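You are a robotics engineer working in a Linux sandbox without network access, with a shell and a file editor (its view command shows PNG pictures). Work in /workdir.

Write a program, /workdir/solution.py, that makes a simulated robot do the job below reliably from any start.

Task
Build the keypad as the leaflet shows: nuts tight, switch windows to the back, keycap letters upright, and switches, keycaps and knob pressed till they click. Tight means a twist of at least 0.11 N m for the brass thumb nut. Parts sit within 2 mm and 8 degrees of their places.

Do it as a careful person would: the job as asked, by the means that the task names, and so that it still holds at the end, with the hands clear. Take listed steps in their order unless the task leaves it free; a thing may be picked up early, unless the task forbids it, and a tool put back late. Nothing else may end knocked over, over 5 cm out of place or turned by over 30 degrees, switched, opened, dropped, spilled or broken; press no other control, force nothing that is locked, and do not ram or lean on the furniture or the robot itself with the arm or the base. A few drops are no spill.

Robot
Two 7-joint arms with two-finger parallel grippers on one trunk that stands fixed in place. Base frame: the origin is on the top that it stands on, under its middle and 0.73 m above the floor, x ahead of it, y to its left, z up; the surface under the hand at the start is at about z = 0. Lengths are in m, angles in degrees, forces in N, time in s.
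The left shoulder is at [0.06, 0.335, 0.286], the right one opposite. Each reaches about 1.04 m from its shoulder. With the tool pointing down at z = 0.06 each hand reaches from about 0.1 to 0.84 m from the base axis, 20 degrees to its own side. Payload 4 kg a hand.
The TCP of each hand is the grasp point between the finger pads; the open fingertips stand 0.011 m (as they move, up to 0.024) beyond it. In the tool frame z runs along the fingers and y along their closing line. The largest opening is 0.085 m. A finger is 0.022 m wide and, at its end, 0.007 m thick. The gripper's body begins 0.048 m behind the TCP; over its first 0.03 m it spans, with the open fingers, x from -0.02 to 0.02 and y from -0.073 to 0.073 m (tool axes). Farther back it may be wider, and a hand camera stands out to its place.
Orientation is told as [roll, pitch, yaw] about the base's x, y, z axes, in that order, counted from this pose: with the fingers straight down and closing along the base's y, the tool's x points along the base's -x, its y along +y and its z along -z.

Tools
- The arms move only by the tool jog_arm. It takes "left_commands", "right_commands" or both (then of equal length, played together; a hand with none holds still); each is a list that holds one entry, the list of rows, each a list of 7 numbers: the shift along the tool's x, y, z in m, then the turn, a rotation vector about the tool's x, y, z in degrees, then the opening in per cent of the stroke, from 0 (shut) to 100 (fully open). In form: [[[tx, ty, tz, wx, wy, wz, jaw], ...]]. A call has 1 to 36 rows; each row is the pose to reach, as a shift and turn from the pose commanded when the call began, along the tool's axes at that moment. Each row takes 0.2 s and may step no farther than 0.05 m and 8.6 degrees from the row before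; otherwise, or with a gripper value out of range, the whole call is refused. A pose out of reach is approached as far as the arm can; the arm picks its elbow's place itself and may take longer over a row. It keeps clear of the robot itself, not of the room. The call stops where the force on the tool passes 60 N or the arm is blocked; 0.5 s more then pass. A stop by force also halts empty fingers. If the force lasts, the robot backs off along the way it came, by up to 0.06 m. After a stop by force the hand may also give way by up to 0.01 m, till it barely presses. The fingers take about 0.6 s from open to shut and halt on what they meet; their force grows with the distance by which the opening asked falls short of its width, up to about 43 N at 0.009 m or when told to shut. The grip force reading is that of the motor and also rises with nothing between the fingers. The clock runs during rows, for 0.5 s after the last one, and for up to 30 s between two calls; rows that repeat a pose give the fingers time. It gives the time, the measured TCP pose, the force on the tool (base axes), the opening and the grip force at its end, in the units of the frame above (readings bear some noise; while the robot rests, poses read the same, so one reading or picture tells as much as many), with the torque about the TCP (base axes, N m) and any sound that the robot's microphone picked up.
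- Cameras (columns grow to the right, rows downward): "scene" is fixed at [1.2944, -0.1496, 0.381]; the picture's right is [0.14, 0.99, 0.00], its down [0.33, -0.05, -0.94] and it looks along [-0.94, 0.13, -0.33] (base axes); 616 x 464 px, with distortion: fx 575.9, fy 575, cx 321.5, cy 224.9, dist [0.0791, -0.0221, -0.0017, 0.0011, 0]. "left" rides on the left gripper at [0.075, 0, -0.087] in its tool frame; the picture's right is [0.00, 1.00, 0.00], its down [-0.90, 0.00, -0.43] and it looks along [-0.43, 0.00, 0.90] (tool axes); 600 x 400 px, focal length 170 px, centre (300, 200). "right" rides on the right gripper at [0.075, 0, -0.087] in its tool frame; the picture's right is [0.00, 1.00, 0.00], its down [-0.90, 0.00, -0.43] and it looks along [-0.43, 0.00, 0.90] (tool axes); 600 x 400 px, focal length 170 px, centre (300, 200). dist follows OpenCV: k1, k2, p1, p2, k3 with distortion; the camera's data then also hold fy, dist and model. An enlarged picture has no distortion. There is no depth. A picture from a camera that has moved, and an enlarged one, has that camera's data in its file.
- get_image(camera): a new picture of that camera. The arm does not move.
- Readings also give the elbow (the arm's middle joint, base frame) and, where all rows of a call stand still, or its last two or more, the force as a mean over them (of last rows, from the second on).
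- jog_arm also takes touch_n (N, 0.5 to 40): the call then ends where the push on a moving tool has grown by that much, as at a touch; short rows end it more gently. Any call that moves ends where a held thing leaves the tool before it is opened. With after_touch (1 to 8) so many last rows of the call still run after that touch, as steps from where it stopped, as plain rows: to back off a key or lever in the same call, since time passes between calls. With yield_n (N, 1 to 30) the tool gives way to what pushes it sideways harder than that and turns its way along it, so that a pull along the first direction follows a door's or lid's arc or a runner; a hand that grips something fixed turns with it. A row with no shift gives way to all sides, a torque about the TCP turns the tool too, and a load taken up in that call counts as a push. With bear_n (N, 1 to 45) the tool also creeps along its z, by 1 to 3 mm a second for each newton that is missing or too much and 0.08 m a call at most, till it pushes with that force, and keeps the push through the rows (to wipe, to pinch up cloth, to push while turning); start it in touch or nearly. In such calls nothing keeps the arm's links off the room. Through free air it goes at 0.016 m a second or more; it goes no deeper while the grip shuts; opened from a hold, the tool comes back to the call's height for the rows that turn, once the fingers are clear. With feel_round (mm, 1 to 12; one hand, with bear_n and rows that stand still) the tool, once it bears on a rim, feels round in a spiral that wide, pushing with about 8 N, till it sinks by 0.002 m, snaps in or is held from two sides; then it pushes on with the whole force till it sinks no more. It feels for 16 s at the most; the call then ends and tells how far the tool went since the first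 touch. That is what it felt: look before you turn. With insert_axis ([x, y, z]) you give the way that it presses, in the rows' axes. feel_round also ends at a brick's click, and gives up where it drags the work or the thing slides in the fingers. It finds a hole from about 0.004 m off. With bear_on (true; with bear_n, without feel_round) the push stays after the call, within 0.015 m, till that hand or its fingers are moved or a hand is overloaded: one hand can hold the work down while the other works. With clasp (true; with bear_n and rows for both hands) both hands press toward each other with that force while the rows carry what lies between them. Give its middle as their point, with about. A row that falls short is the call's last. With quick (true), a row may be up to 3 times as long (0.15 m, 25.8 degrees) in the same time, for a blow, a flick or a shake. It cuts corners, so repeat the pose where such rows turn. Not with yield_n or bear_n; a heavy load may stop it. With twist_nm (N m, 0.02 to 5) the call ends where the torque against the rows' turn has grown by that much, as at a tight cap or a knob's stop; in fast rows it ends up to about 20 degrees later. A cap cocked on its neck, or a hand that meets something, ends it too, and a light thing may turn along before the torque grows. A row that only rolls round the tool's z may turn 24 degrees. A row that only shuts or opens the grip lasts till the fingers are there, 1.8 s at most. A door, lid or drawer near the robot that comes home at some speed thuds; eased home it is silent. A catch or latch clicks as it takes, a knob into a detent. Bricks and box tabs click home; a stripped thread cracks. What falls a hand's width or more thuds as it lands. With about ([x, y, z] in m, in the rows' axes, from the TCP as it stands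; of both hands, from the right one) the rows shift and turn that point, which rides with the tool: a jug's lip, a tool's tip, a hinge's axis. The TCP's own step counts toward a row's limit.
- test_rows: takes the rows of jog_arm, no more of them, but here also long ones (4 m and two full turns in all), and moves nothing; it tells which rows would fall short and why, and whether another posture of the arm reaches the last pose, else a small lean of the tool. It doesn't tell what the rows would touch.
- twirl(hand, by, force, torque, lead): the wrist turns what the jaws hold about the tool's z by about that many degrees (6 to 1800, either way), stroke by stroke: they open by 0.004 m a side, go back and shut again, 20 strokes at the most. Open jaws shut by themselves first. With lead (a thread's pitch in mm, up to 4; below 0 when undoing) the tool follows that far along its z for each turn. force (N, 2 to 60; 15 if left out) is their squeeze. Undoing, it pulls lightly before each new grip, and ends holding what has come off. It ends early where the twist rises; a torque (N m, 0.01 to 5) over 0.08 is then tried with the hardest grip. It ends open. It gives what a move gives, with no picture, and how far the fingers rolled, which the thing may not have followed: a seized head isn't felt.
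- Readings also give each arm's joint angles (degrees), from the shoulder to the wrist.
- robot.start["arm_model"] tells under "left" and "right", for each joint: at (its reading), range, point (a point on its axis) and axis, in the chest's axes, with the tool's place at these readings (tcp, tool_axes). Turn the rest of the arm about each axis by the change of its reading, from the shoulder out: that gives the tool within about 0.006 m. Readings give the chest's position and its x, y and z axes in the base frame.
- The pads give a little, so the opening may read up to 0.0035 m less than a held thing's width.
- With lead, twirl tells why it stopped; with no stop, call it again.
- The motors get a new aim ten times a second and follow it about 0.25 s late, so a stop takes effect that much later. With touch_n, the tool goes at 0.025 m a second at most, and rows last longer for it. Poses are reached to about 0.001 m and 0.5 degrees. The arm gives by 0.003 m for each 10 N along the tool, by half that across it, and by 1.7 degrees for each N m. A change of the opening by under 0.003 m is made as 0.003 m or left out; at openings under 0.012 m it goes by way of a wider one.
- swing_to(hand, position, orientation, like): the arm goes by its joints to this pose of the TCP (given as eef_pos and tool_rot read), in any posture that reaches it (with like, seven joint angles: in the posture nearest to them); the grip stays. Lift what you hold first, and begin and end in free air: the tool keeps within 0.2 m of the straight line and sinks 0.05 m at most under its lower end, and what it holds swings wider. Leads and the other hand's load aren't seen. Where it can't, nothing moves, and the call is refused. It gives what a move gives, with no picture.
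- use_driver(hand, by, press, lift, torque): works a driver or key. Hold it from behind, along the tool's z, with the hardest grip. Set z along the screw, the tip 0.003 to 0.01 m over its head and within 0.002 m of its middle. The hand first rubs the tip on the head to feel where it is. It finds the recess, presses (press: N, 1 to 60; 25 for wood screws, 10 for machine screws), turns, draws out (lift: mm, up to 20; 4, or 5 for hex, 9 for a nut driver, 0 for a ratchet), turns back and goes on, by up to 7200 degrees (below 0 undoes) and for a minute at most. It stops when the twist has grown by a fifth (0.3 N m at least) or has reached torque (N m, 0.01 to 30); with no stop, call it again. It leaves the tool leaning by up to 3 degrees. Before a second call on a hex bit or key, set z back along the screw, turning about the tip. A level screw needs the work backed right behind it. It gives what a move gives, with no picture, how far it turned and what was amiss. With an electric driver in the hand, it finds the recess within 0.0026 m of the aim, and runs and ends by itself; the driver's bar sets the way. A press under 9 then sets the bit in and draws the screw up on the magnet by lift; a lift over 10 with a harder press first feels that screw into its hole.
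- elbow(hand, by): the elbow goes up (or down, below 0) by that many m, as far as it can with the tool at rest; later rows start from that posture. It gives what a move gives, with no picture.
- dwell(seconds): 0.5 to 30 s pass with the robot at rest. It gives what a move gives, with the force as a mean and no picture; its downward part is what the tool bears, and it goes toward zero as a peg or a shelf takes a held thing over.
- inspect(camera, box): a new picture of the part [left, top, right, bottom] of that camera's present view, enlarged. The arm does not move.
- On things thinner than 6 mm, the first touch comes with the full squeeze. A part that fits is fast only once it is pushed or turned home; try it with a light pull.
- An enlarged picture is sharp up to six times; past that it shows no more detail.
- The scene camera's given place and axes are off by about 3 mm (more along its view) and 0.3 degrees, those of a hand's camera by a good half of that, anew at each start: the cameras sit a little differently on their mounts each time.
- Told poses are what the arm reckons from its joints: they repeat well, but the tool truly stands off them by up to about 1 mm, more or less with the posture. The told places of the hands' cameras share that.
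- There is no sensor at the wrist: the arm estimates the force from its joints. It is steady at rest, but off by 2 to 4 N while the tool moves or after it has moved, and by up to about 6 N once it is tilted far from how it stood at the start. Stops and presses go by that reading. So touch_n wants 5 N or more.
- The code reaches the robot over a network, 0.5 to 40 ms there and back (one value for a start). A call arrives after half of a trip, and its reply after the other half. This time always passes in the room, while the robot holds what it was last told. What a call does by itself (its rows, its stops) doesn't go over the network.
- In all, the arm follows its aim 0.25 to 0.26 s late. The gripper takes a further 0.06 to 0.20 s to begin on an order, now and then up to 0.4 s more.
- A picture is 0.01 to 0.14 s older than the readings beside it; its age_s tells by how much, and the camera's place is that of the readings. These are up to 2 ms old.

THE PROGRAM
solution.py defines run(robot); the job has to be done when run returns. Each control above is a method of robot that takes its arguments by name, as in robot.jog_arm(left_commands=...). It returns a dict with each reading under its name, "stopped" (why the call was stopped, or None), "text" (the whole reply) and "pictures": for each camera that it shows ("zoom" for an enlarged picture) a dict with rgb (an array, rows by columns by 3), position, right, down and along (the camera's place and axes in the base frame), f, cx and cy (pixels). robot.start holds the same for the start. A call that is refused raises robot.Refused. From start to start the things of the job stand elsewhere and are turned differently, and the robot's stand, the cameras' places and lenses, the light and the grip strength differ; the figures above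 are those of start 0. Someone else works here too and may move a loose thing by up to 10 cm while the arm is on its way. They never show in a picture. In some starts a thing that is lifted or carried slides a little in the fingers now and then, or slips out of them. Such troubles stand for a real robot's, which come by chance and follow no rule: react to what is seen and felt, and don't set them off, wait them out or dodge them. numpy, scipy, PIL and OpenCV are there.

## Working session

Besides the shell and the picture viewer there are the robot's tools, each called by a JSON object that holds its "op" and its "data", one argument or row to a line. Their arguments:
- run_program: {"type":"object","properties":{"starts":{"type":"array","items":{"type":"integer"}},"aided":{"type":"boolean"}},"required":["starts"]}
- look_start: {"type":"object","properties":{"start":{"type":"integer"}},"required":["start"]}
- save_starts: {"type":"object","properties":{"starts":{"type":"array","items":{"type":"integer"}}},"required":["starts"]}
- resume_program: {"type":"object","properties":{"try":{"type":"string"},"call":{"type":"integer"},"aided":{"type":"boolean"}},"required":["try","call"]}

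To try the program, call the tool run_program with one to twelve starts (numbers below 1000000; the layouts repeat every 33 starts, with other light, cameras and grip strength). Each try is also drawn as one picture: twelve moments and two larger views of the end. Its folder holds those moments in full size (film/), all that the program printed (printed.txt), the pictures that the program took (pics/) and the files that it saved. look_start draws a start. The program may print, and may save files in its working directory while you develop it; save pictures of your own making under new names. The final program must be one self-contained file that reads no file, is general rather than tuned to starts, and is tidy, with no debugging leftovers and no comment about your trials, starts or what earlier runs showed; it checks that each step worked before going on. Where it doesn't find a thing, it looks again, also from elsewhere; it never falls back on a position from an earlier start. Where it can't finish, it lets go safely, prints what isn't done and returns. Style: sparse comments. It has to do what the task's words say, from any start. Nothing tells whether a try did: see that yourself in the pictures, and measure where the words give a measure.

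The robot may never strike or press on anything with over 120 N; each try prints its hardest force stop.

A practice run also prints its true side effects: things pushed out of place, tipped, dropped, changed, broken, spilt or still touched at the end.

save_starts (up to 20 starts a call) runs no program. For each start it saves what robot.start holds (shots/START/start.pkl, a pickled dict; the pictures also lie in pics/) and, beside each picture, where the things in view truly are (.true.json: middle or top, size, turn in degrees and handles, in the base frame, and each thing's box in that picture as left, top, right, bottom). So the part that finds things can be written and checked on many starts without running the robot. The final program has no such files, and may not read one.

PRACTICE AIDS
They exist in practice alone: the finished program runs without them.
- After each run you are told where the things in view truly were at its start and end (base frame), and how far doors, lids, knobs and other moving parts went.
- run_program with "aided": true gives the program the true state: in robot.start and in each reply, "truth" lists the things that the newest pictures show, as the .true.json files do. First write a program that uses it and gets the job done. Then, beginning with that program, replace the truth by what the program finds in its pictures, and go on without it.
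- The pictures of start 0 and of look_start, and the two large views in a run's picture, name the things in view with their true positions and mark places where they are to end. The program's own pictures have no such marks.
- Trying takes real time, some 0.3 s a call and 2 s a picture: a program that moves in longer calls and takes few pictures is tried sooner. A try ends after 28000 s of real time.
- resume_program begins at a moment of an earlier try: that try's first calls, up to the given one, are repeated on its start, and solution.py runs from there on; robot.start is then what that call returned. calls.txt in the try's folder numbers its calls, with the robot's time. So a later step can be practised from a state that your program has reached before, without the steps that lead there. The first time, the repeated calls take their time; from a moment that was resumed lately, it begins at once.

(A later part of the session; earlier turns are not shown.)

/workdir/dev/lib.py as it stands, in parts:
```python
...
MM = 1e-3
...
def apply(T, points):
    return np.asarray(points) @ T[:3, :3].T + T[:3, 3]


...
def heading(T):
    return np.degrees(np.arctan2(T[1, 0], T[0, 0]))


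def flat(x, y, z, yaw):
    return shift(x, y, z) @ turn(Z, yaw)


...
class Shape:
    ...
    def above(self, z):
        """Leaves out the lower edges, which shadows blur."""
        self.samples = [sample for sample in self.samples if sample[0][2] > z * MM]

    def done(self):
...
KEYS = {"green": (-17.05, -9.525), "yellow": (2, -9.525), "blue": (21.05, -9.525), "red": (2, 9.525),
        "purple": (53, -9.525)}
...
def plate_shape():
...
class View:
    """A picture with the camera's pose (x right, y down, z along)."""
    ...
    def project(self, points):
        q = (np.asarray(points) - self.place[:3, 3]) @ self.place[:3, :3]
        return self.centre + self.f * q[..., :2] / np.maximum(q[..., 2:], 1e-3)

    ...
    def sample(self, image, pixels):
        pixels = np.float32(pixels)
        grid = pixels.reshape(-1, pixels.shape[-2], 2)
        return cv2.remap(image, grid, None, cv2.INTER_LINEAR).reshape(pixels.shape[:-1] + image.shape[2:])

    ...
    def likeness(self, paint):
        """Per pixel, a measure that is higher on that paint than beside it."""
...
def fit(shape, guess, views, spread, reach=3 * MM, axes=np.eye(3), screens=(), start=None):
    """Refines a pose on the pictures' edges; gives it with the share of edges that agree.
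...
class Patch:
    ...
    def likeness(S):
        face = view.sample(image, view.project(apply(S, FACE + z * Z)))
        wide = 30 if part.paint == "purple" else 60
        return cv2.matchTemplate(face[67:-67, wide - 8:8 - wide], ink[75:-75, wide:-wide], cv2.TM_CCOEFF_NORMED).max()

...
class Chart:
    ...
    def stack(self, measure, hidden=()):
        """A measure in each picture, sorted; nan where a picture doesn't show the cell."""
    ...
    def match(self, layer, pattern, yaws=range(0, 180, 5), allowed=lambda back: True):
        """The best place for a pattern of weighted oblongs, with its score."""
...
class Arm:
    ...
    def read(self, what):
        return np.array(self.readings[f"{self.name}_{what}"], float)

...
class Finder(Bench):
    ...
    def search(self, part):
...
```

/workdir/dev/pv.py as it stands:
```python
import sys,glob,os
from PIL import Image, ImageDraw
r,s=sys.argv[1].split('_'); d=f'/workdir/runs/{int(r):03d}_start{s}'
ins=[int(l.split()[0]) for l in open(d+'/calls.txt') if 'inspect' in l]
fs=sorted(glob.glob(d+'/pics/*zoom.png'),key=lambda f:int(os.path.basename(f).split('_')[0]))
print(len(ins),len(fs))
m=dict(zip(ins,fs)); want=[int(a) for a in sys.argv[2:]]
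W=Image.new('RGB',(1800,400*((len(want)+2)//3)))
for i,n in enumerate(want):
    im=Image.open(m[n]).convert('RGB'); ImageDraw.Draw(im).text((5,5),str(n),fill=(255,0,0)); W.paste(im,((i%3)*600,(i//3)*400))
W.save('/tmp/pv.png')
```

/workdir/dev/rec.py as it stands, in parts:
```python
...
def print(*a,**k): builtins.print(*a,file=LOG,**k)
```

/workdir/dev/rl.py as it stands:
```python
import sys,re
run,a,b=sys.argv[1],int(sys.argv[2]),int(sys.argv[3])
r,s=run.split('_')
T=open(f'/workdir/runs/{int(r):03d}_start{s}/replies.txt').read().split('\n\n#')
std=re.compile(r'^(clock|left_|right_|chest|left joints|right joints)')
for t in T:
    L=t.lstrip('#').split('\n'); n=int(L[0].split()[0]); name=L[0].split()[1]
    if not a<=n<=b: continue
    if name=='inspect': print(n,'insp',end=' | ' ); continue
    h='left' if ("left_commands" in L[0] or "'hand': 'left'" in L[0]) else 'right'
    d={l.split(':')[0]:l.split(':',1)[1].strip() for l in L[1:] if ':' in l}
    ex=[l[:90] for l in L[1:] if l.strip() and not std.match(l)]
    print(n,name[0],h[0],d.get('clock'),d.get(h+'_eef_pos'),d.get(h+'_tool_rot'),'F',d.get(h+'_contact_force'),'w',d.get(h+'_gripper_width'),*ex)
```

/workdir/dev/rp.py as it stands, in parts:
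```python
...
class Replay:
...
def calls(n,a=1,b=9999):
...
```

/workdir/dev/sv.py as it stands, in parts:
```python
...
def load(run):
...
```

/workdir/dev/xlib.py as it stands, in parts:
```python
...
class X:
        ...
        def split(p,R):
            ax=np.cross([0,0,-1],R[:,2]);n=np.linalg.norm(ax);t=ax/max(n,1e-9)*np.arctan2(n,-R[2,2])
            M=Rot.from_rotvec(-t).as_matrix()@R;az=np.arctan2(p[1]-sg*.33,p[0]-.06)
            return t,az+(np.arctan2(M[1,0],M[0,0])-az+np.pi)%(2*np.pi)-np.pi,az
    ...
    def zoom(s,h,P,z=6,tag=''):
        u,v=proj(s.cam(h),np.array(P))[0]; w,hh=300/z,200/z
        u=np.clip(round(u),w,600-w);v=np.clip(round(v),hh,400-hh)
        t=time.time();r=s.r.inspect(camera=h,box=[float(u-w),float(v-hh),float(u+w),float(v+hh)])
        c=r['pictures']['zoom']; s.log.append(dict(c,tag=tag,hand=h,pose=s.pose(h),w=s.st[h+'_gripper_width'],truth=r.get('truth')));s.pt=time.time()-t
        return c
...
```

```bash
cd /workdir/dev; awk '$1>225 && $1<465 && ($4=="inspect"||$4=="twirl"){printf "%s%s ", $1, substr($4,1,1)}' ../runs/043_start234/calls.txt; echo; python3 rl.py 43_234 235 440 | sed 's/, / /g; s/[0-9]* insp | //g' | grep -a " t [lr] " | cut -c1-330; python3 pv.py 43_234 145 146 170 174 185 186 208 218 226
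```

```text
226i 231i 232i 236i 237i 241i 242i 246i 247i 251i 252i 256i 257i 259t 262i 263i 265t 268i 269i 271t 274i 275i 277t 280i 281i 285i 286i 293i 299i 300i 303i 304i 307i 308i 310i 311i 314i 315i 318i 319i 325i 326i 329i 330i 332i 333i 336i 337i 341i 346i 351i 354i 355i 358i 364i 365i 372i 373i 378i 379i 383i 384i 388i 389i 393i 394i 398i 399i 403i 404i 408i 409i 411t 414i 415i 417t 420i 421i 423t 426i 427i 431i 432i 440i 443i 447i 451i 456i 459i 460i 463i 
259 t r 325.7 [0.3361 0.0206 0.0504] [-0.2 0.2 103.6] F [-0.7 0.1 2.0] w 0.0244 fingers rolled: 150.0 strokes: 2
265 t r 338.6 [0.3356 0.0204 0.0512] [0.2 -0.3 103.7] F [-0.6 0.1 1.6] w 0.0248 fingers rolled: 150.0 strokes: 2
271 t r 352.1 [0.3354 0.0198 0.0511] [0.1 -0.1 104.0] F [-0.6 -0.5 0.9] w 0.0244 fingers rolled: 150.0 strokes: 2
277 t r 367.4 [0.334 0.0201 0.0505] [-0.1 -0.2 -124.1] F [-1.0 0.0 1.6] w 0.0244 fingers rolled: 18.0 strokes: 2 stopped: the twist at the wrist rose to the torque asked for
411 t l 587.5 [0.1751 0.0252 0.051] [0.0 0.2 -31.1] F [0.1 -1.4 0.3] w 0.0244 fingers rolled: 150.0 strokes: 2
417 t l 600.8 [0.1755 0.0261 0.0509] [-0.1 -0.2 -31.1] F [0.3 -1.6 1.4] w 0.0244 fingers rolled: 150.0 strokes: 2
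423 t l 630.7 [0.1761 0.0275 0.0513] [0.1 0.1 -3.3] F [-0.3 -0.8 -0.5] w 0.0244 fingers rolled: 110.0 strokes: 4 stopped: the twist at the wrist rose to the torque asked for
701 701
```

View /tmp/pv.png

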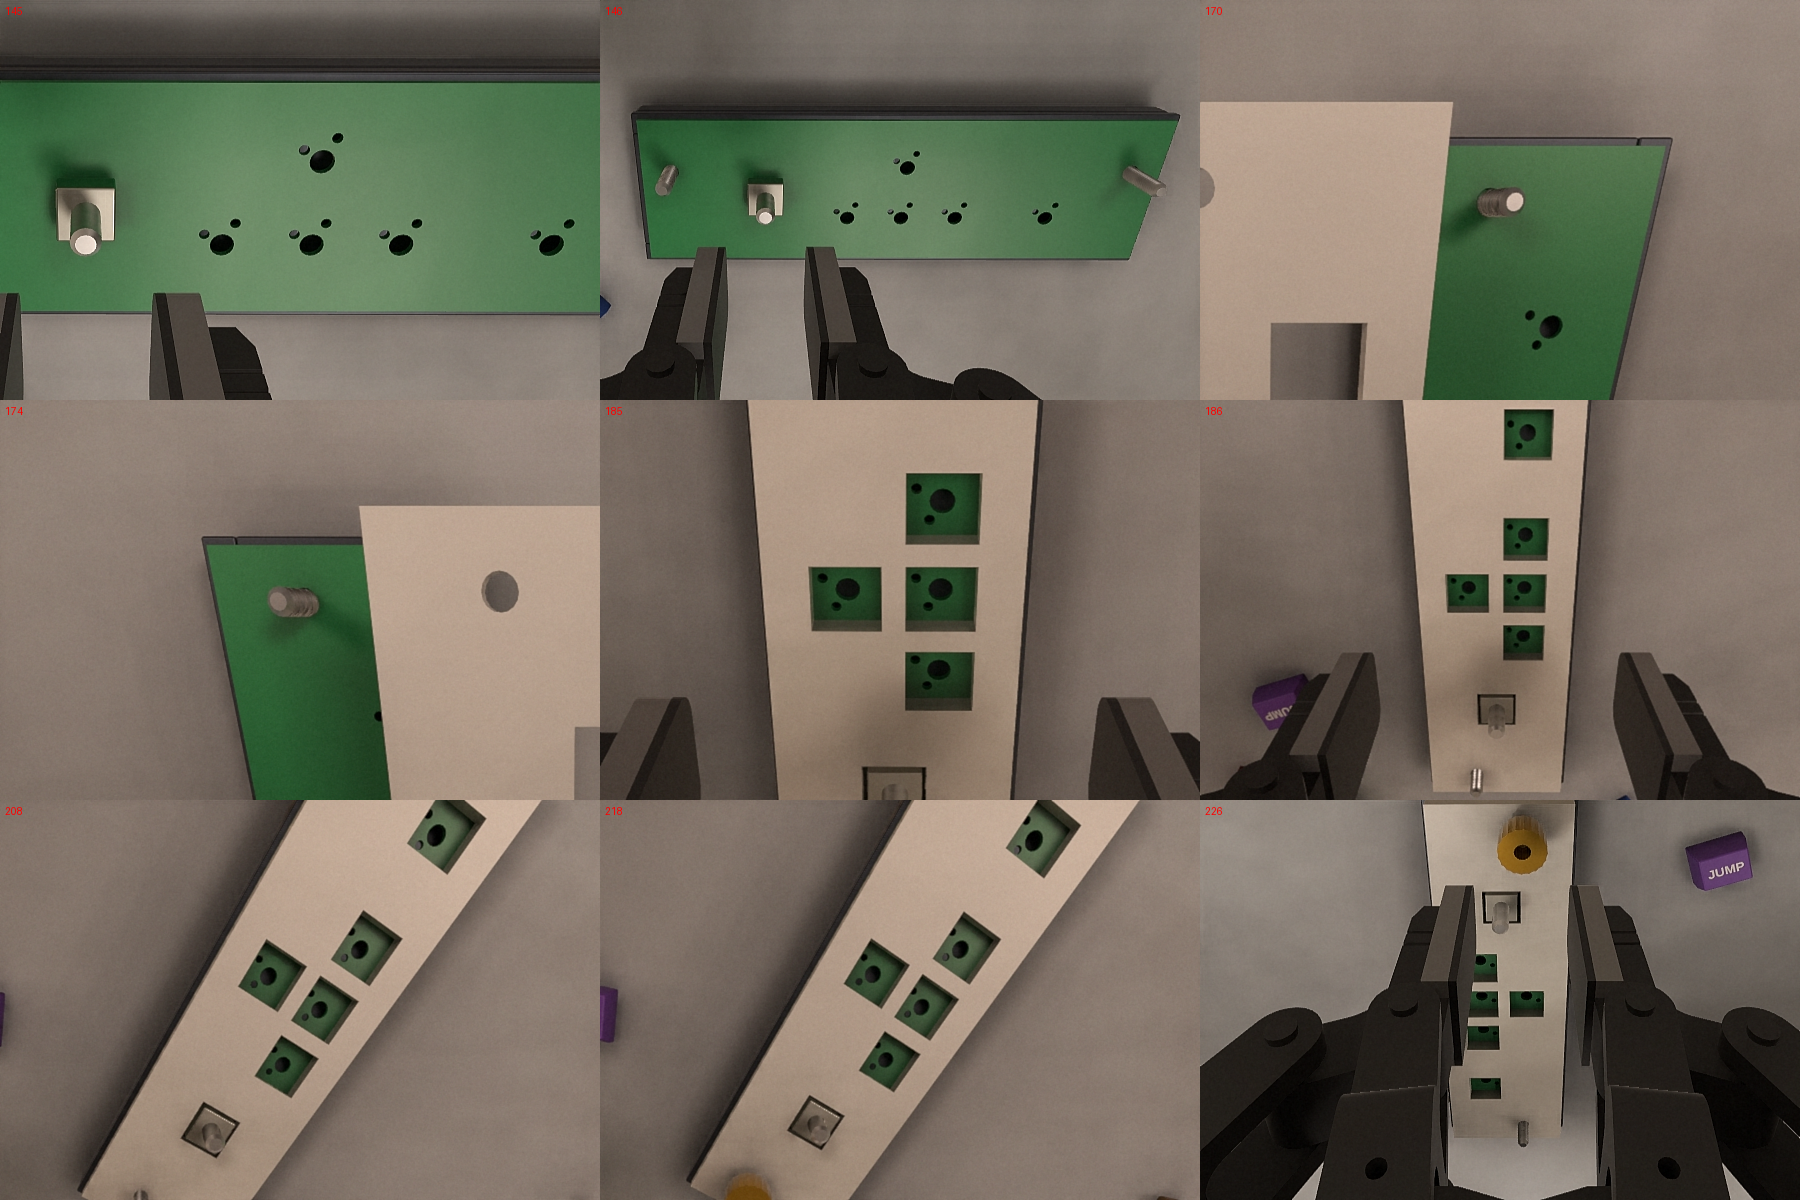

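```bash
cd /workdir/dev; python3 pv.py 43_234 275 286 365 409 415 421 427 432 459; python3 rl.py 43_234 400 432 | sed 's/, / /g; s/[0-9]* insp | //g' | cut -c1-200; grep -a -A22 "^#423 " ../runs/043_start234/replies.txt | cut -c1-200
```

```text
701 701
400 j l 555.9 [0.1763 0.0251 0.0512] [0.0 -0.2 118.9] F [0.1 -1.2 0.3] w 0.0248
401 j l 566.2 [0.1769 0.025 0.0506] [0.1 -0.2 118.9] F [-0.2 -1.3 -0.1] w 0.0248
402 j l 567.0 [0.1766 0.0246 0.0512] [0.1 -0.1 118.6] F [0.7 -1.5 0.0] w 0.0248
405 j l 567.8 [0.1766 0.0246 0.0512] [0.1 -0.1 118.5] F [0.6 -1.5 0.0] w 0.0248
406 j l 577.6 [0.1755 0.0251 0.0514] [-0.1 -0.1 118.9] F [0.2 -1.6 -0.9] w 0.0248
407 j l 578.3 [0.1756 0.0251 0.0513] [-0.1 -0.1 118.9] F [0.0 -1.5 -0.6] w 0.0248
410 j l 579.2 [0.1756 0.025 0.0514] [-0.1 -0.1 118.9] F [0.0 -1.5 -0.7] w 0.0248
411 t l 587.5 [0.1751 0.0252 0.051] [0.0 0.2 -31.1] F [0.1 -1.4 0.3] w 0.0244 fingers rolled: 150.0 strokes: 2
412 j l 589.9 [0.1758 0.0244 0.0509] [0.2 -0.1 119.1] F [0.2 -1.1 -0.2] w 0.0244
413 j l 590.6 [0.1758 0.0244 0.0509] [0.2 -0.1 119.1] F [-0.1 -1.5 -0.1] w 0.0244
416 j l 591.5 [0.1749 0.0238 0.051] [0.2 -0.1 119.1] F [0.3 -1.7 0.0] w 0.0244
417 t l 600.8 [0.1755 0.0261 0.0509] [-0.1 -0.2 -31.1] F [0.3 -1.6 1.4] w 0.0244 fingers rolled: 150.0 strokes: 2
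418 j l 603.1 [0.1752 0.0265 0.0505] [0.0 -0.1 119.3] F [-1.5 -0.9 0.5] w 0.0244
419 j l 603.9 [0.1754 0.0264 0.0505] [-0.1 -0.1 119.0] F [-1.2 -0.8 0.4] w 0.0244
422 j l 605.0 [0.1756 0.0266 0.0512] [-0.1 -0.1 115.9] F [0.0 0.1 -0.7] w 0.0244
423 t l 630.7 [0.1761 0.0275 0.0513] [0.1 0.1 -3.3] F [-0.3 -0.8 -0.5] w 0.0244 fingers rolled: 110.0 strokes: 4 stopped: the twist at the wrist rose to the torque asked for
424 j l 632.7 [0.1764 0.0272 0.0511] [0.1 0.1 116.2] F [0.6 -1.2 -0.8] w 0.0244
425 j l 633.4 [0.1764 0.0273 0.0511] [0.1 0.1 115.9] F [0.7 -1.4 -0.6] w 0.0244
428 j l 634.4 [0.1764 0.0272 0.051] [0.1 0.1 115.4] F [0.5 -1.5 -0.3] w 0.0244
429 j l 635.5 [0.1764 0.027 0.0973] [0.1 0.2 115.3] F [-0.9 0.1 -1.1] w 0.0244
430 j l 636.2 [0.1765 0.0269 0.0969] [0.1 0.1 115.4] F [-0.9 0.1 -1.3] w 0.0244
#423 twirl {'hand': 'left', 'by': 150.0, 'lead': 0.8, 'torque': 0.2}
clock: 630.7
left_eef_pos: [0.1761, 0.0275, 0.0513]
left_tool_rot: [0.1, 0.1, -3.3]
left_contact_force: [-0.3, -0.8, -0.5]
left_mean force: [-0.42, -0.79, -0.48]
left_ft_torque: [0.04, -0.37, 0.24]
left_gripper_width: 0.0244
left_grasp_force: 0.0
left_joint angles: [44.7, 34.2, -32.6, 127.6, 39.4, 28.4, 74.8]
left_elbow: [0.2312, 0.17, 0.6359]
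right_eef_pos: [0.3339, -0.0172, 0.0342]
right_tool_rot: [-0.1, -15.0, 178.0]
right_contact_force: [-0.5, 0.1, 1.4]
right_mean force: [-0.45, 0.12, 1.35]
right_ft_torque: [0.01, -0.07, 0.09]
right_gripper_width: 0.0
right_grasp_force: 25.6
right_joint angles: [41.0, 43.5, 0.0, 101.5, -14.0, 46.8, -32.4]
right_elbow: [0.2821, -0.144, 0.5908]
chest position: [-0.0, 0.0001, 0.2858]
chest axes: [[1.0, 0.0, 0.0], [0.0, 1.0, 0.0], [0.0, 0.0, 1.0]]
fingers rolled: 110.0
```

View /tmp/pv.png

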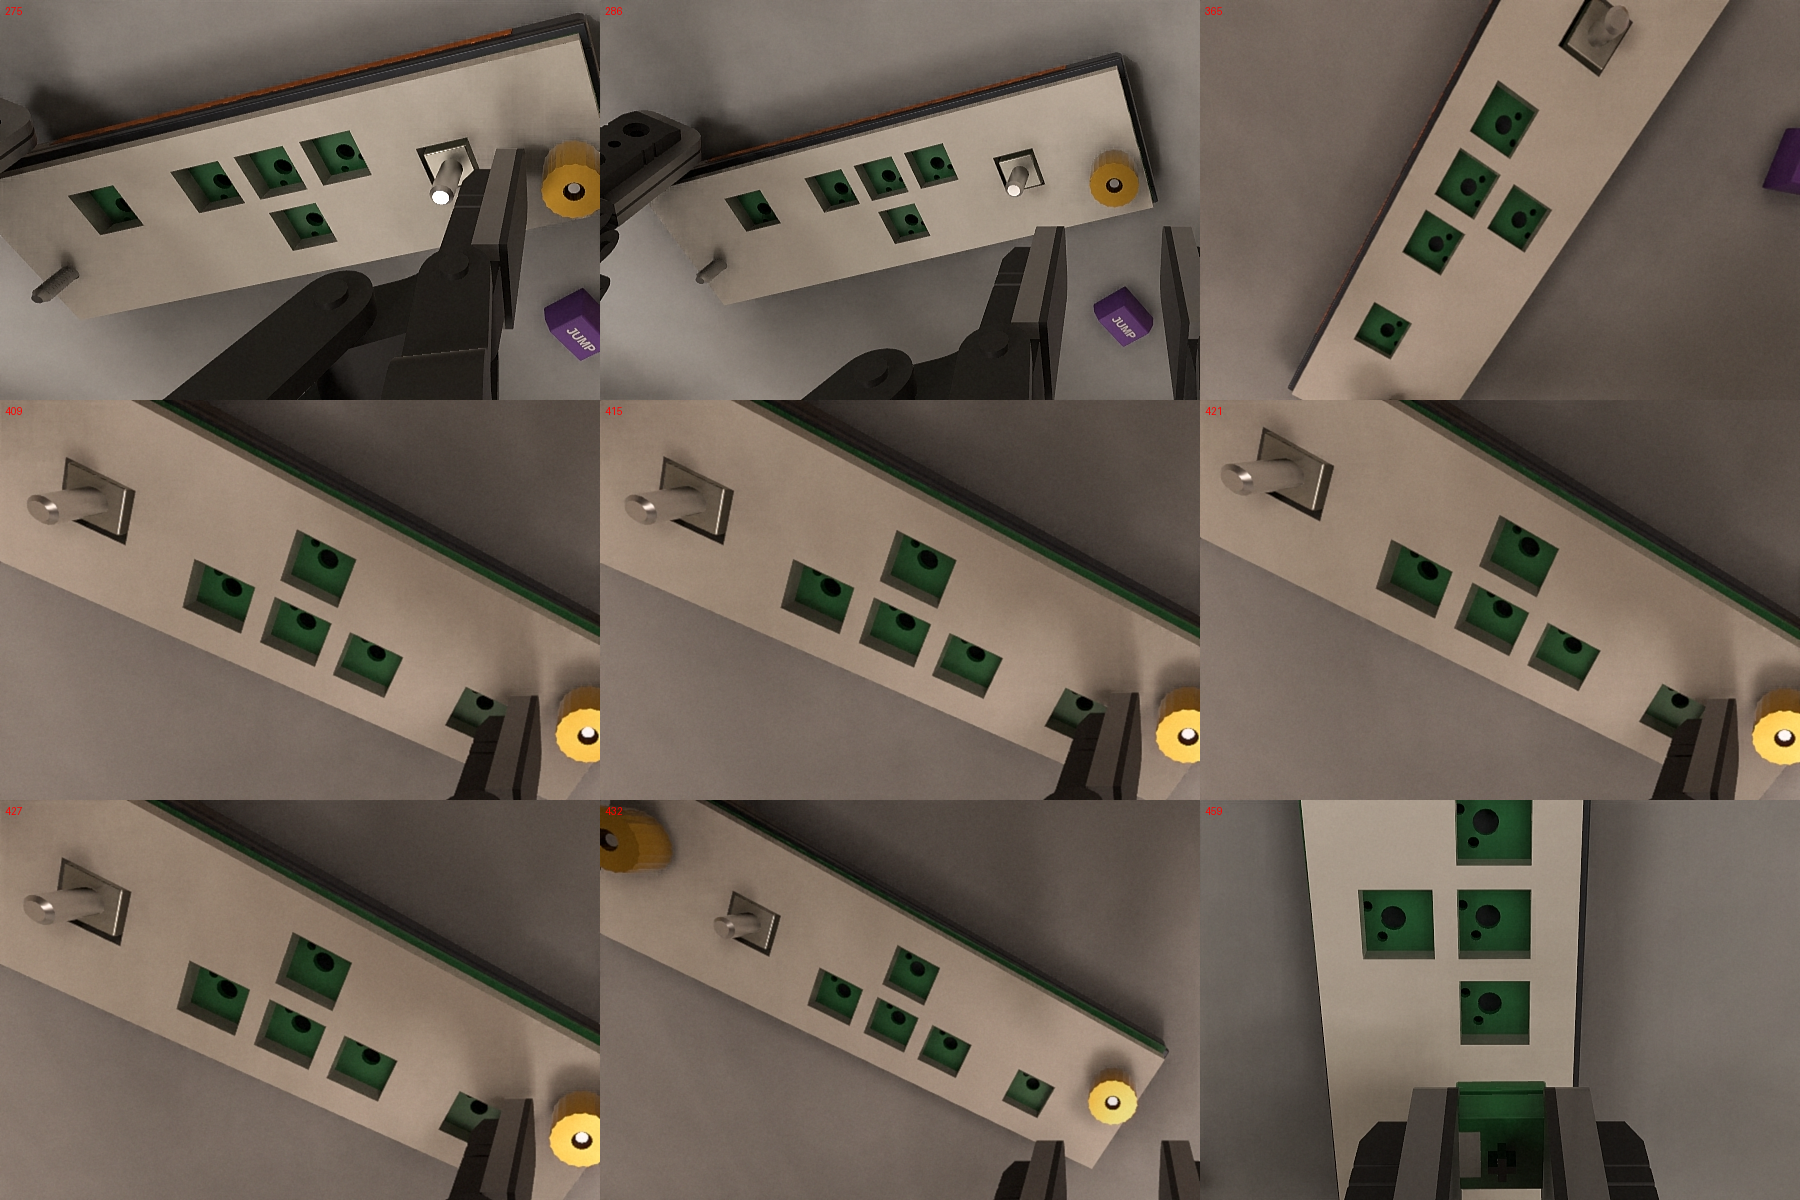

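```bash
cd /workdir/dev; sed -n 1,150p src/20_fit.py; cat rp.py | head -50
```

```text
# ---------------------------------------------------------------- pictures

HUES = {"red": (-32, 12), "yellow": (33, 68), "brass": (22, 62), "wood": (12, 38),
        "green": (105, 172), "blue": (195, 236), "purple": (248, 300)}


class View:
    """A picture with the camera's pose (x right, y down, z along)."""

    def __init__(self, picture, mount, white, tool=None, opening=None):
        axes = np.stack([picture[k] for k in ("right", "down", "along")], 1)
        self.told = pose(picture["position"], Rotation.from_matrix(axes).as_matrix())
        self.place = self.told @ mount
        self.f = picture["f"]
        self.centre = np.array([picture["cx"], picture["cy"]]) - 0.5
        self.rgb = cv2.GaussianBlur(np.float32(picture["rgb"]), (0, 0), 0.7) / np.float32(white)
        self.size = np.array(self.rgb.shape[1::-1])
        self.grey = self.rgb.mean(2)
        self.hue, saturation, value = cv2.split(cv2.cvtColor(self.rgb, cv2.COLOR_RGB2HSV))
        self.saturation = saturation * value / (value + 8)
        self.glare = ramp(np.float32(picture["rgb"][..., :2].min(2)), 235, 250)
        self.maps = {}
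        self.free = np.ones(self.grey.shape, np.uint8)
        self.tool = tool
        if tool is not None:
            for corners in hand_outline(opening):
                self.cover(apply(tool, corners))

    def project(self, points):
        q = (np.asarray(points) - self.place[:3, 3]) @ self.place[:3, :3]
        return self.centre + self.f * q[..., :2] / np.maximum(q[..., 2:], 1e-3)

    def ray(self, pixels):
        q = (np.asarray(pixels, float) - self.centre) / self.f
        return unit(np.concatenate([q, np.ones_like(q[..., :1])], -1) @ self.place[:3, :3].T)

    def on_level(self, pixels, z):
        ray = self.ray(pixels)
        return self.place[:3, 3] + ray * (z - self.place[2, 3]) / np.minimum(ray[..., 2:], -1e-3)

    def fill(self, image, points, value):
        hull = cv2.convexHull(np.int32(np.clip(self.project(points), -4000, 4000) * 16))
        cv2.fillConvexPoly(image, hull, value, shift=4)

    def cover(self, points):
        self.fill(self.free, points, 0)

    def sample(self, image, pixels):
        pixels = np.float32(pixels)
        grid = pixels.reshape(-1, pixels.shape[-2], 2)
        return cv2.remap(image, grid, None, cv2.INTER_LINEAR).reshape(pixels.shape[:-1] + image.shape[2:])

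    def shows(self, pixels):
        return self.sample(self.free, pixels) > 0

    def paper(self):
        warmth = cv2.GaussianBlur(np.log((self.rgb[..., 0] + 1) / (self.rgb[..., 2] + 1)), (0, 0), 1)
        return ramp(warmth, 0.02, 0.07) * ramp(warmth, 0.2, 0.15) * ramp(self.grey, 100, 140)

    def likeness(self, paint):
        """Per pixel, a measure that is higher on that paint than beside it."""
        if paint not in self.maps:
            if paint in HUES:
                low, high = HUES[paint]
                inside = (high - low) / 2 - np.abs(wrap(self.hue - (low + high) / 2))
                self.maps[paint] = np.maximum(ramp(inside, -4, 4) * ramp(self.saturation, 0.1, 0.4),
                                              self.glare * (paint == "brass"))
            else:
                self.maps[paint] = np.log(self.grey + 8) * (2.5 if paint == "light" else -1.5)
        return self.maps[paint]


# ---------------------------------------------------------------- fitting shapes to pictures

def outline(shape, T, view, screens=()):
    """Samples of the shape's edges at which the picture should change its paint."""
    eye = apply(inv(T), view.place[:3, 3])
    sight = unit(eye - shape.at)
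    hidden_seam = shape.seam & (np.sum(shape.beyond * sight, 1) > 0)
    index = np.flatnonzero((np.sum(shape.facing * sight, 1) > 0.3 * shape.hole) & ~hidden_seam)
    if len(index):
        index = index[view.shows(view.project(apply(T, shape.at[index])))]
    if not len(index):
        return index, np.zeros((0, 2)), np.zeros(0, int)
    at, sight = shape.at[index], sight[index]
    across = unit(np.cross(shape.along[index], sight))
    across *= np.sign(np.sum(across * shape.outward[index], 1))[:, None]
    reach = norm(eye - at)
    inner, _ = shape.cast(eye, at - 0.02 * MM * shape.outward[index])
    outer, paint = shape.cast(eye, at + across * (2.5 * reach / view.f)[:, None])
    paint[shape.hole[index]] = -1
    keep = (inner > reach - 0.1 * MM) & (paint != shape.paint[index])
    keep &= shape.hole[index] | (outer > reach - 1.5 * MM)
    for other, S in screens:
        to_other = inv(S) @ T
        for side in (-2, 2):
            aim = at + across * (side * reach / view.f)[:, None]
            keep &= other.cast(apply(to_other, eye), apply(to_other, aim))[0] > reach - 1.5 * MM
    pixels = view.project(apply(T, at))
    tangent = unit(view.project(apply(T, at + 0.1 * MM * shape.along[index])) - pixels)
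    normal = tangent[:, ::-1] * [1, -1]
    normal *= np.sign(np.sum(normal * (view.project(apply(T, at + 0.1 * MM * across)) - pixels), 1))[:, None]
    return index[keep], normal[keep], paint[keep]


def match_edges(shape, T, view, span, screens=()):
    """For each visible edge sample: its index, image normal, the edge found and its strength."""
    index, normal, beside = outline(shape, T, view, screens)
    if not len(index):
        return index, normal, normal, np.zeros(0)
    pixels = view.project(apply(T, shape.at[index]))
    steps = np.arange(-span - 2, span + 3)
    line = pixels[:, None] + steps[None, :, None] * normal[:, None]
    lines = [line + k * (normal[:, ::-1] * [1, -1])[:, None] for k in (-1.2, 0, 1.2)]

    def profile(image, rows=slice(None)):
        return sum(view.sample(image, each[rows]) for each in lines) / 3

    rgb = profile(view.rgb)
    slope = norm(rgb[:, 2:] - rgb[:, :-2])
    level = rgb[:, 2:-2].mean(2) + 15
    score = np.minimum(slope[:, 1:-1] / level / 0.08, 1)
    own = shape.paint[index]
    cue = np.where((beside >= 0) & (beside < own), beside, own)
    for paint in np.unique(cue):
        rows = cue == paint
        if PAINTS[paint] == "metal":
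            score[rows] = np.tanh(slope[rows, 1:-1] / level[rows] / 0.15)
        elif PAINTS[paint] == "shade":
            score[rows] = 0
        else:
            like = profile(view.likeness(PAINTS[paint]), rows)
            drop = (like[:, :-4] - like[:, 4:]) * np.where(own[rows] == paint, 1, -1)[:, None]
            score[rows] *= np.tanh(np.maximum(drop, 0) / 0.5)
    free = view.shows(line)
    score *= (slope[:, 1:-1] >= slope[:, :-2]) & (slope[:, 1:-1] > slope[:, 2:]) & free[:, :-4] & free[:, 4:]
    best = np.argmax(score * np.exp(-0.7 * (steps[2:-2] / span) ** 2), 1)
    rows = np.arange(len(index))
    a, b, c = (slope[rows, best + k] for k in range(3))
    offset = best - span + np.clip(0.5 * (c - a) / np.maximum(2 * b - a - c, 1e-6), -0.5, 0.5)
    keep = (cue != PAINTS.index("shade")) & free[:, span] & free[:, span + 4]
    return index[keep], normal[keep], (pixels + offset[:, None] * normal)[keep], score[rows, best][keep]


def edge_terms(shape, T, view, match):
    """Residuals in pixels, their gradients by each point's position, and the points."""
    index, normal, found, _ = match
    points = apply(T, shape.at[index])
    pixels = view.project(points)
    depth = (points - view.place[:3, 3]) @ view.place[:3, 2]
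import pickle,glob,cv2,numpy as np,os,sys
np.set_printoptions(precision=2,suppress=True,linewidth=200)
def folder(n):
    n=str(n)
    if '_' in n: a,b=n.split('_');return '/workdir/runs/%03d_start%s'%(int(a),b)
    return glob.glob('/workdir/runs/%03d_*'%int(n))[0]
class End(BaseException): pass
class Replay:
    class Refused(Exception): pass
    def __init__(s,n,strict=True):
        s.d=folder(n);s.start,s.log,*pre=pickle.load(open(s.d+'/rec.pkl','rb'));s.n=0;s.strict=strict
        files=sorted((f for f in glob.glob(s.d+'/pics/*.png') if not os.path.basename(f).startswith('000_')),key=lambda f:int(os.path.basename(f).split('_')[0]))
        if pre and pre[0]: files=[f for i,f in Replay(pre[0][0]).files.items() if i<pre[0][1]]+files
        idx=[i for i,(n,k,r) in enumerate(s.log) if not isinstance(r,str) and r['pictures']]
        s.files=dict(zip(idx,files))
        if len(idx)!=len(files): print('pictures',len(idx),'files',len(files))
    def reply(s,i):
        r=s.log[i][2]
        return {**r,'pictures':{c:{**p,'rgb':cv2.imread(s.files[i])[...,::-1].copy()} for c,p in r['pictures'].items()}}
    def __getattr__(s,name):
        def g(**k):
            if s.n>=len(s.log): raise End('end of log')
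            n,k0,r=s.log[s.n]
            if n!=name: raise End(f'diverged at {s.n+1}: {name} vs {n}')
            s.n+=1
            if isinstance(r,str): raise s.Refused(r)
            return s.reply(s.n-1)
        return g
def calls(n,a=1,b=9999):
    R=Replay(n)
    for i,(name,k,r) in enumerate(R.log,1):
        if not a<=i<=b: continue
        if name=="inspect": print(i,os.path.basename(R.files.get(i-1,"pic")),k["camera"][0],end=" | ");continue
        h=k.get('hand') or ('left' if 'left_commands' in k else 'right')
        if isinstance(r,str): print('\n',i,name,'REFUSED',r,{a:np.round(b,3) if a!='hand' else b for a,b in k.items()});continue
        extra=[l[:200] for l in r['text'].split('\n') if not l.startswith(('left_','right_','chest','clock','left joints allow','right joints allow'))]
        arg=np.round(r[h+'_joint angles']) if name=='swing_to' else np.round(np.array(k[h+'_commands'][0][-1])*[1e3,1e3,1e3,1,1,1,.85],1)[[0,1,2,5,6]].tolist() if name=='jog_arm' else ''
        print(i,name[:5],h[0],r['clock'],arg,*[f'{a}={b}' for a,b in k.items() if np.ndim(b)==0 and a!='hand'],'->',np.array(r[h+'_eef_pos'])*1e3,'F',r[h+'_contact_force'],'T',r[h+'_ft_torque'][2],'w%.1f'%(r[h+'_gripper_width']*1e3),*[e[:90] for e in extra])
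if __name__=='__main__': calls(sys.argv[1],*map(int,sys.argv[2:]))
```

```bash
cd /workdir/dev; cat > off.py <<'E'
import sys,glob,os,re,json
from lib import *
np.set_printoptions(precision=2,suppress=True,linewidth=200)
PL=plate_shape(); PL.above(3); PL=PL.done()
def view(f):
    p=json.load(open(f[:-3]+'json')); p['rgb']=cv2.imread(f)[...,::-1]; return View(p,np.eye(4),np.ones(3))
def measure(f,x,y,yaw,wide=False):
    v=view(f); best=None
    for dx,dy,da in ([(0,0,0)] if not wide else itertools.product((-3,0,3),(-4,0,4),(-3,0,3))):
        g=flat((x+dx)*MM,(y+dy)*MM,15.6*MM,yaw+da)
        T,a=fit(PL,g,[v],(3,3,1,.01,.01,2),2*MM)
        if best is None or a>best[1]: best=T,a
    T,a=best; out={}
    u=np.arange(-60,61)*.1; G=np.stack(np.meshgrid(u,u),-1)
    for c,k in KEYS.items():
        px=v.project(apply(T,np.dstack([G+k,0*G[...,0]])*MM))
        if px[35:86,35:86].min()<0 or (px[35:86,35:86]>v.size).any(): continue
        rgb=v.sample(v.rgb,px); green=v.sample(np.float32(v.likeness('green')),px)>.5; grey=rgb.mean(2)
        if green.mean()<.25: continue
        lvl=np.median(rgb[...,1][green]); dark=(rgb[...,1]<.6*lvl)&~(green&(rgb[...,1]>.5*lvl))
        S=np.float32(dark)-np.float32(green&~dark)
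        K=np.float32(np.hypot(*np.meshgrid(*[np.arange(-31,32)*.1]*2))); K=np.float32(K<2.5)-np.float32((K>=2.5)&(K<3.1))
        R=cv2.matchTemplate(S,K,cv2.TM_CCORR); j,i=np.unravel_index(R.argmax(),R.shape)
        if R.max()>.6*np.abs(K).sum(): out[c[0]]=np.array([i-29,j-29])*.1
    return T,a,out
def pics(d):
    ins=[int(l.split()[0]) for l in open(d+'/calls.txt') if 'inspect' in l]
    return dict(zip(ins,sorted(glob.glob(d+'/pics/*zoom.png'),key=lambda f:int(os.path.basename(f).split('_')[0]))))
if __name__=='__main__':
    m=pics('/workdir/runs/043_start234')
    for n,p in [(185,(260,30,180)),(186,(260,30,180)),(218,(260,30,180)),(232,(259,30,180)),(242,(259,30,180)),(257,(259,30,180)),(263,(259,30,180)),(269,(259,30,180)),(275,(258,31,178)),(281,(257,35,175)),(286,(257,35,175)),(365,(257,35,175)),(409,(255,28,177)),(432,(255,29,175)),(460,(255,29,175))]:
        T,a,o=measure(m[n],*p,True); print(n,T[:3,3]/MM,'%.1f %.2f'%(heading(T),a),*[f'{k}{v}' for k,v in o.items()])
E
python3 off.py
cat > off2.py <<'E'
from off import *
from rp import Replay
for f in sorted(glob.glob('/workdir/runs/0[234]*_start*/log.txt')):
    d=os.path.dirname(f); L=open(f).read().split('\n')
    try: R=Replay(d[-12:].replace('start','').lstrip('/s'))
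    except Exception as e: continue
    k=[i for i,l in enumerate(L) if ' plan green switch' in l]
    if not k or not R.files: continue
    l=[l for l in L[k[0]:] if ' sight' in l][0]
    m=re.match(r'#(\d+) .*?\[\s*(\S+)\s+(\S+)\s+(\S+)\s*\] y(\S+)',l); n=int(m.group(1))
    if n-1 not in R.files: continue
    T,a,o=measure(R.files[n-1],float(m.group(2)),float(m.group(3)),float(m.group(5)))
    F=[];cur=''
    for l in L:
        m=re.search(r' plan (\w+ \w+|knob) ',l); cur=m.group(1) if m else cur
        m=re.search(r' press (True|False) F\[\s*(\S+)\s+(\S+)\s+(\S+)\s*\]',l)
        if m and 'switch' in cur: F.append(cur[0]+'%.0f'%float(m.group(4))+'!'*(m.group(1)=='False'))
    print(d[-12:],'%.2f'%a,*[f'{k}{v}' for k,v in o.items() if k in 'ybp'],'|',*F)
E
python3 off2.py 2>&1 | grep -v "^pictures" | tail -60
```

```text
185 [259.22  28.82  15.51] -179.7 1.00 g[ 0.  -0.3] y[-0.1 -0.2] b[-0.1 -0.1] r[ 0.  -0.3]
186 [259.33  28.91  15.23] -179.7 0.96 g[ 0.  -0.4] y[ 0.1 -0.4] b[-0.1 -0.4] r[-0.1 -0.4] p[-0.2 -0.3]
218 [259.91  28.33  16.41] -179.8 0.95 g[ 0.  -0.1] y[-0.1  0.1] r[-0.2 -0.2]
232 [259.86  30.23  17.27] -179.7 0.88 g[0.1 0. ] y[0.2 0. ] b[0. 0.] r[ 0.  -0.3]
242 [259.06  30.25  16.86] 179.8 0.86 g[0. 0.] y[0.1 0.1] b[-0.1 -0.1] r[0.1 0.1]
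257 [258.78  31.01  16.99] 178.8 0.86 g[-0.1  1. ] y[-0.2  1.4] b[-0.3  1.6] r[-0.3  1.2]
263 [258.96  30.82  17.01] 178.9 0.86 g[-0.2  0.9] y[-0.3  1.1] b[-0.4  1.5] r[-0.6  1.2]
269 [258.31  31.01  16.94] 179.0 0.85 g[-0.2  0.9] y[-0.2  1.3] b[-0.3  1.6] r[-0.5  1.1]
275 [258.32  32.05  17.35] 178.0 0.86 g[-0.1  0.9] y[0.  1.2] b[-0.2  1.5] r[-0.3  1.1]
281 [257.28  32.33  16.98] 178.3 0.85 g[0.  0.9] y[0.1 1.3] b[-0.1  1.6] r[-0.4  1.2]
286 [257.39  32.3   17.01] 178.3 0.88 g[-0.1  0.9] y[-0.1  1.4] b[0.1 1.5] r[-0.3  1. ] p[-0.2  2.1]
365 [256.84  33.92  15.38] 178.1 1.00 g[0.  0.8] y[-0.1  1. ] b[-0.2  1.3] r[-0.4  1. ] p[-0.3  1.7]
409 [254.47  31.52  15.71] 179.1 0.91 g[0.  1.2] y[-0.1  1.5] b[0.  1.8] r[-0.3  1.2]
432 [255.64  29.27  15.72] 175.4 0.89 g[0.  0.9] y[0.  1.2] b[0.2 1.9] r[-0.2  1.2] p[0.  2.3]
460 [253.21  28.44  16.65] 175.5 0.77 g[0. 1.] y[0.1 1.2] b[0.1 1.4] r[-0.2  1.2] p[0.1 1.9]
/031_start71 0.83 y[-0.4 -0.1] b[-0.5 -0.2] p[-0.3 -0.3] | g28 y29 b17 r21 p24
/031_start72 0.73 y[ 0.  -0.4] b[-0.1 -0.5] p[-0.5 -0.4] | g30 y12 b17 r24 p31
/031_start90 0.76 y[-0.6  0.1] b[-0.5  0.1] p[-0.6  0.3] | g35 y28 b20 r20 p31
/031_start95 0.24 y[-0.1  2.1] b[-0.1  2.1] p[0.  2.1] | g26 y23 b36 r24 p19
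032_start101 0.90 y[-0.3  0.2] | g17 y19 b21 r24 p20
032_start106 0.83 | g23 y15 b26 r18 p29
032_start110 0.91 | g23 y24 b18 r21 p25
032_start111 0.60 p[-0.6  0.1] | g23 y20 b23 r30 p34
032_start113 0.11 y[-2.9  2.6] | g19 y31 b24 r24 p24
032_start114 0.78 b[-0.2 -0.3] p[-0.2 -0.3] | g22 y20 b28 r21 p32
032_start117 0.89 y[-0.2  0.1] b[-0.2  0.4] | g29 y17 b28 r27 p19
032_start118 0.82 y[ 0.  -0.2] b[-0.1 -0.2] p[-0.3 -0.3] | g26 y24 b15 r28 p21
032_start119 0.66 y[ 0.6 -0.2] p[1. 0.] | g14 y17 b18 r24 p13
032_start122 0.63 y[ 0.  -0.1] | g23 y23 b28 r7 p36
033_start116 0.29 | g23 y24 b30 r15 p30
033_start120 0.56 y[ 2.9 -0.4] b[ 2.9 -0.5] | g15 y30 b23 r13 p23
033_start121 0.90 y[-0.1  0.1] b[ 0.2 -0.3] p[ 0.  -0.1] | g19 y19 b27 r17 p14
033_start124 0.89 y[-0.1  0.2] b[0.  0.1] p[0.  0.1] | g17 y33 b26 r18 p25
033_start125 0.66 y[-1.8 -0.3] b[-1.9 -0.3] p[-1.7 -0.3] | g30 y15 b34 r18 p26
033_start126 0.28 y[ 0.3 -2.6] b[ 0.2 -2.6] p[ 0.2 -2.6] | g34 y28 b23 r31 p22
/033_start48 0.77 y[ 0.  -0.3] b[ 0.2 -0.3] p[ 0.1 -0.1] | g34 y22 b16 r30 p33
/033_start81 0.77 y[-0.1  0.3] b[-0.2  0.4] p[-0.3  0.5] | g24 y14 b16 r30 p28
/033_start98 0.55 y[ 1.9 -0.7] b[ 1.9 -0.7] p[ 2.1 -0.6] | g23 y22 b17 r20 p36
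034_start135 0.07 | g26 y17 b24 r18 p23
034_start136 0.90 y[-0.2 -0.1] b[-0.1 -0.1] | g28 y22 b22 r20 p21
034_start137 0.86 y[-0.2  0.2] b[-0.2  0.8] | g24 y32 b24 r24 p31
034_start140 0.90 y[-0.1  0.1] b[-0.1  0. ] p[-0.3  0. ] | g21 y32 b33 r21 p22
034_start141 0.64 | g27 y22 b29 r29 p29
034_start142 0.85 | g20 y20 b31 r24 p23
034_start145 0.25 y[-0.6 -2.9] b[-0.4 -2.9] p[-0.5 -2.9] | g18 y25 b32 r19 p23
034_start158 0.75 y[-0.5 -0.3] b[-0.6 -0.2] p[-0.8 -0.2] | g21 y27 b20 r26 p28
034_start162 0.77 y[-0.5 -0.1] b[-0.4 -0.1] p[-0.4 -0.1] | g27 y26 b31 r32 p19
034_start163 0.90 y[ 0.  -0.2] b[ 0.2 -0.1] | g17 y27 b21 r20 p30
s/035_start0 0.23 y[0.1 2.3] b[0.1 2.3] p[0.1 2.5] | g18 y32 b24 r30 p20
/035_start12 0.82 y[-0.2 -0.1] b[-0.3 -0.2] p[-0.4 -0.3] | g31 y22 b22 r27 p35
/035_start14 0.11 y[-0.3 -2.9] b[-0.7 -2.9] | g33 y36 b26 r24 p31
/035_start18 0.51 y[-0.8 -0.6] b[-1.2 -0.4] | g26 y33 b24 r18 p17
/035_start28 0.63 y[-2.8 -0.2] b[-2.8 -0.3] p[-2.8 -0.3] | g20 y29 b21 r20 p22
/035_start31 0.32 | g18 y24 b20 r18 p26
s/035_start7 0.52 y[2.9 0.1] b[ 2.7 -0.3] p[ 2.6 -0.3] | g22 y21 b20 r24 p15
037_start204 0.83 y[-0.2 -0.3] | g13 y25 b26 r32 p24
037_start205 0.82 y[-0.1 -0.7] b[-0.2 -0.6] p[-0.3 -0.7] | g24 y26 b31 r30 p28
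037_start209 0.65 | g14 y16 b24 r36 p33
037_start210 0.89 y[0.1 0.2] b[0.  0.3] p[0.1 0.3] | g19 y20 b21 r18 p21
037_start211 0.84 b[ 0.2 -0.9] p[ 0.1 -0.9] | g15 y32 b19 r22 p15
037_start212 0.22 y[ 0.2 -2.9] | g33 y26 b17 r22 p26
037_start213 0.19 | g14 y29 b35 r18 p34
037_start214 0.90 y[-0.3 -0.3] b[-0.5 -0.3] p[-0.5 -0.2] | g37 y24 b20 r22 p30
037_start215 0.10 | g22 y25 b20 r21 p20
037_start216 0.57 y[-0.9 -1. ] b[-1.2 -1. ] | g17 y20 b15 r34 p18
041_start217 0.83 y[-0.3 -0.5] p[-0.4 -0.6] | g26 y33 b29 r21 p23
041_start218 0.77 y[ 0.1 -0.1] b[ 0.  -0.1] p[ 0.  -0.1] | g38 y15 b24 r20 p27
041_start219 0.84 y[-0.1 -0.2] b[-0.1 -0.2] p[-0.2 -0.2] | g20 y12 b32 r23 p22
041_start220 0.22 y[-0.2 -2.9] b[-0.3 -2.9] p[-0.4 -2.9] | g31 y24 b24 r28 p23
041_start221 0.37 | g31 y24 b30 r10 p20
041_start222 0.63 y[0.2 0.4] | g20 y28 b15 r27 p23
041_start223 0.23 y[ 0.  -2.9] b[ 0.  -2.9] | g18 y20 b32 r18 p15
041_start224 0.82 y[ 0.  -0.4] b[-0.2 -0.3] p[-0.5 -0.3] | g21 y32 b31 r21 p22
041_start225 0.65 y[-1.9 -0.2] b[-1.9 -0.2] p[-1.9 -0.1] | g27 y31 b30 r28 p23
041_start238 0.61 | g30 y20 b26 r26 p16
```

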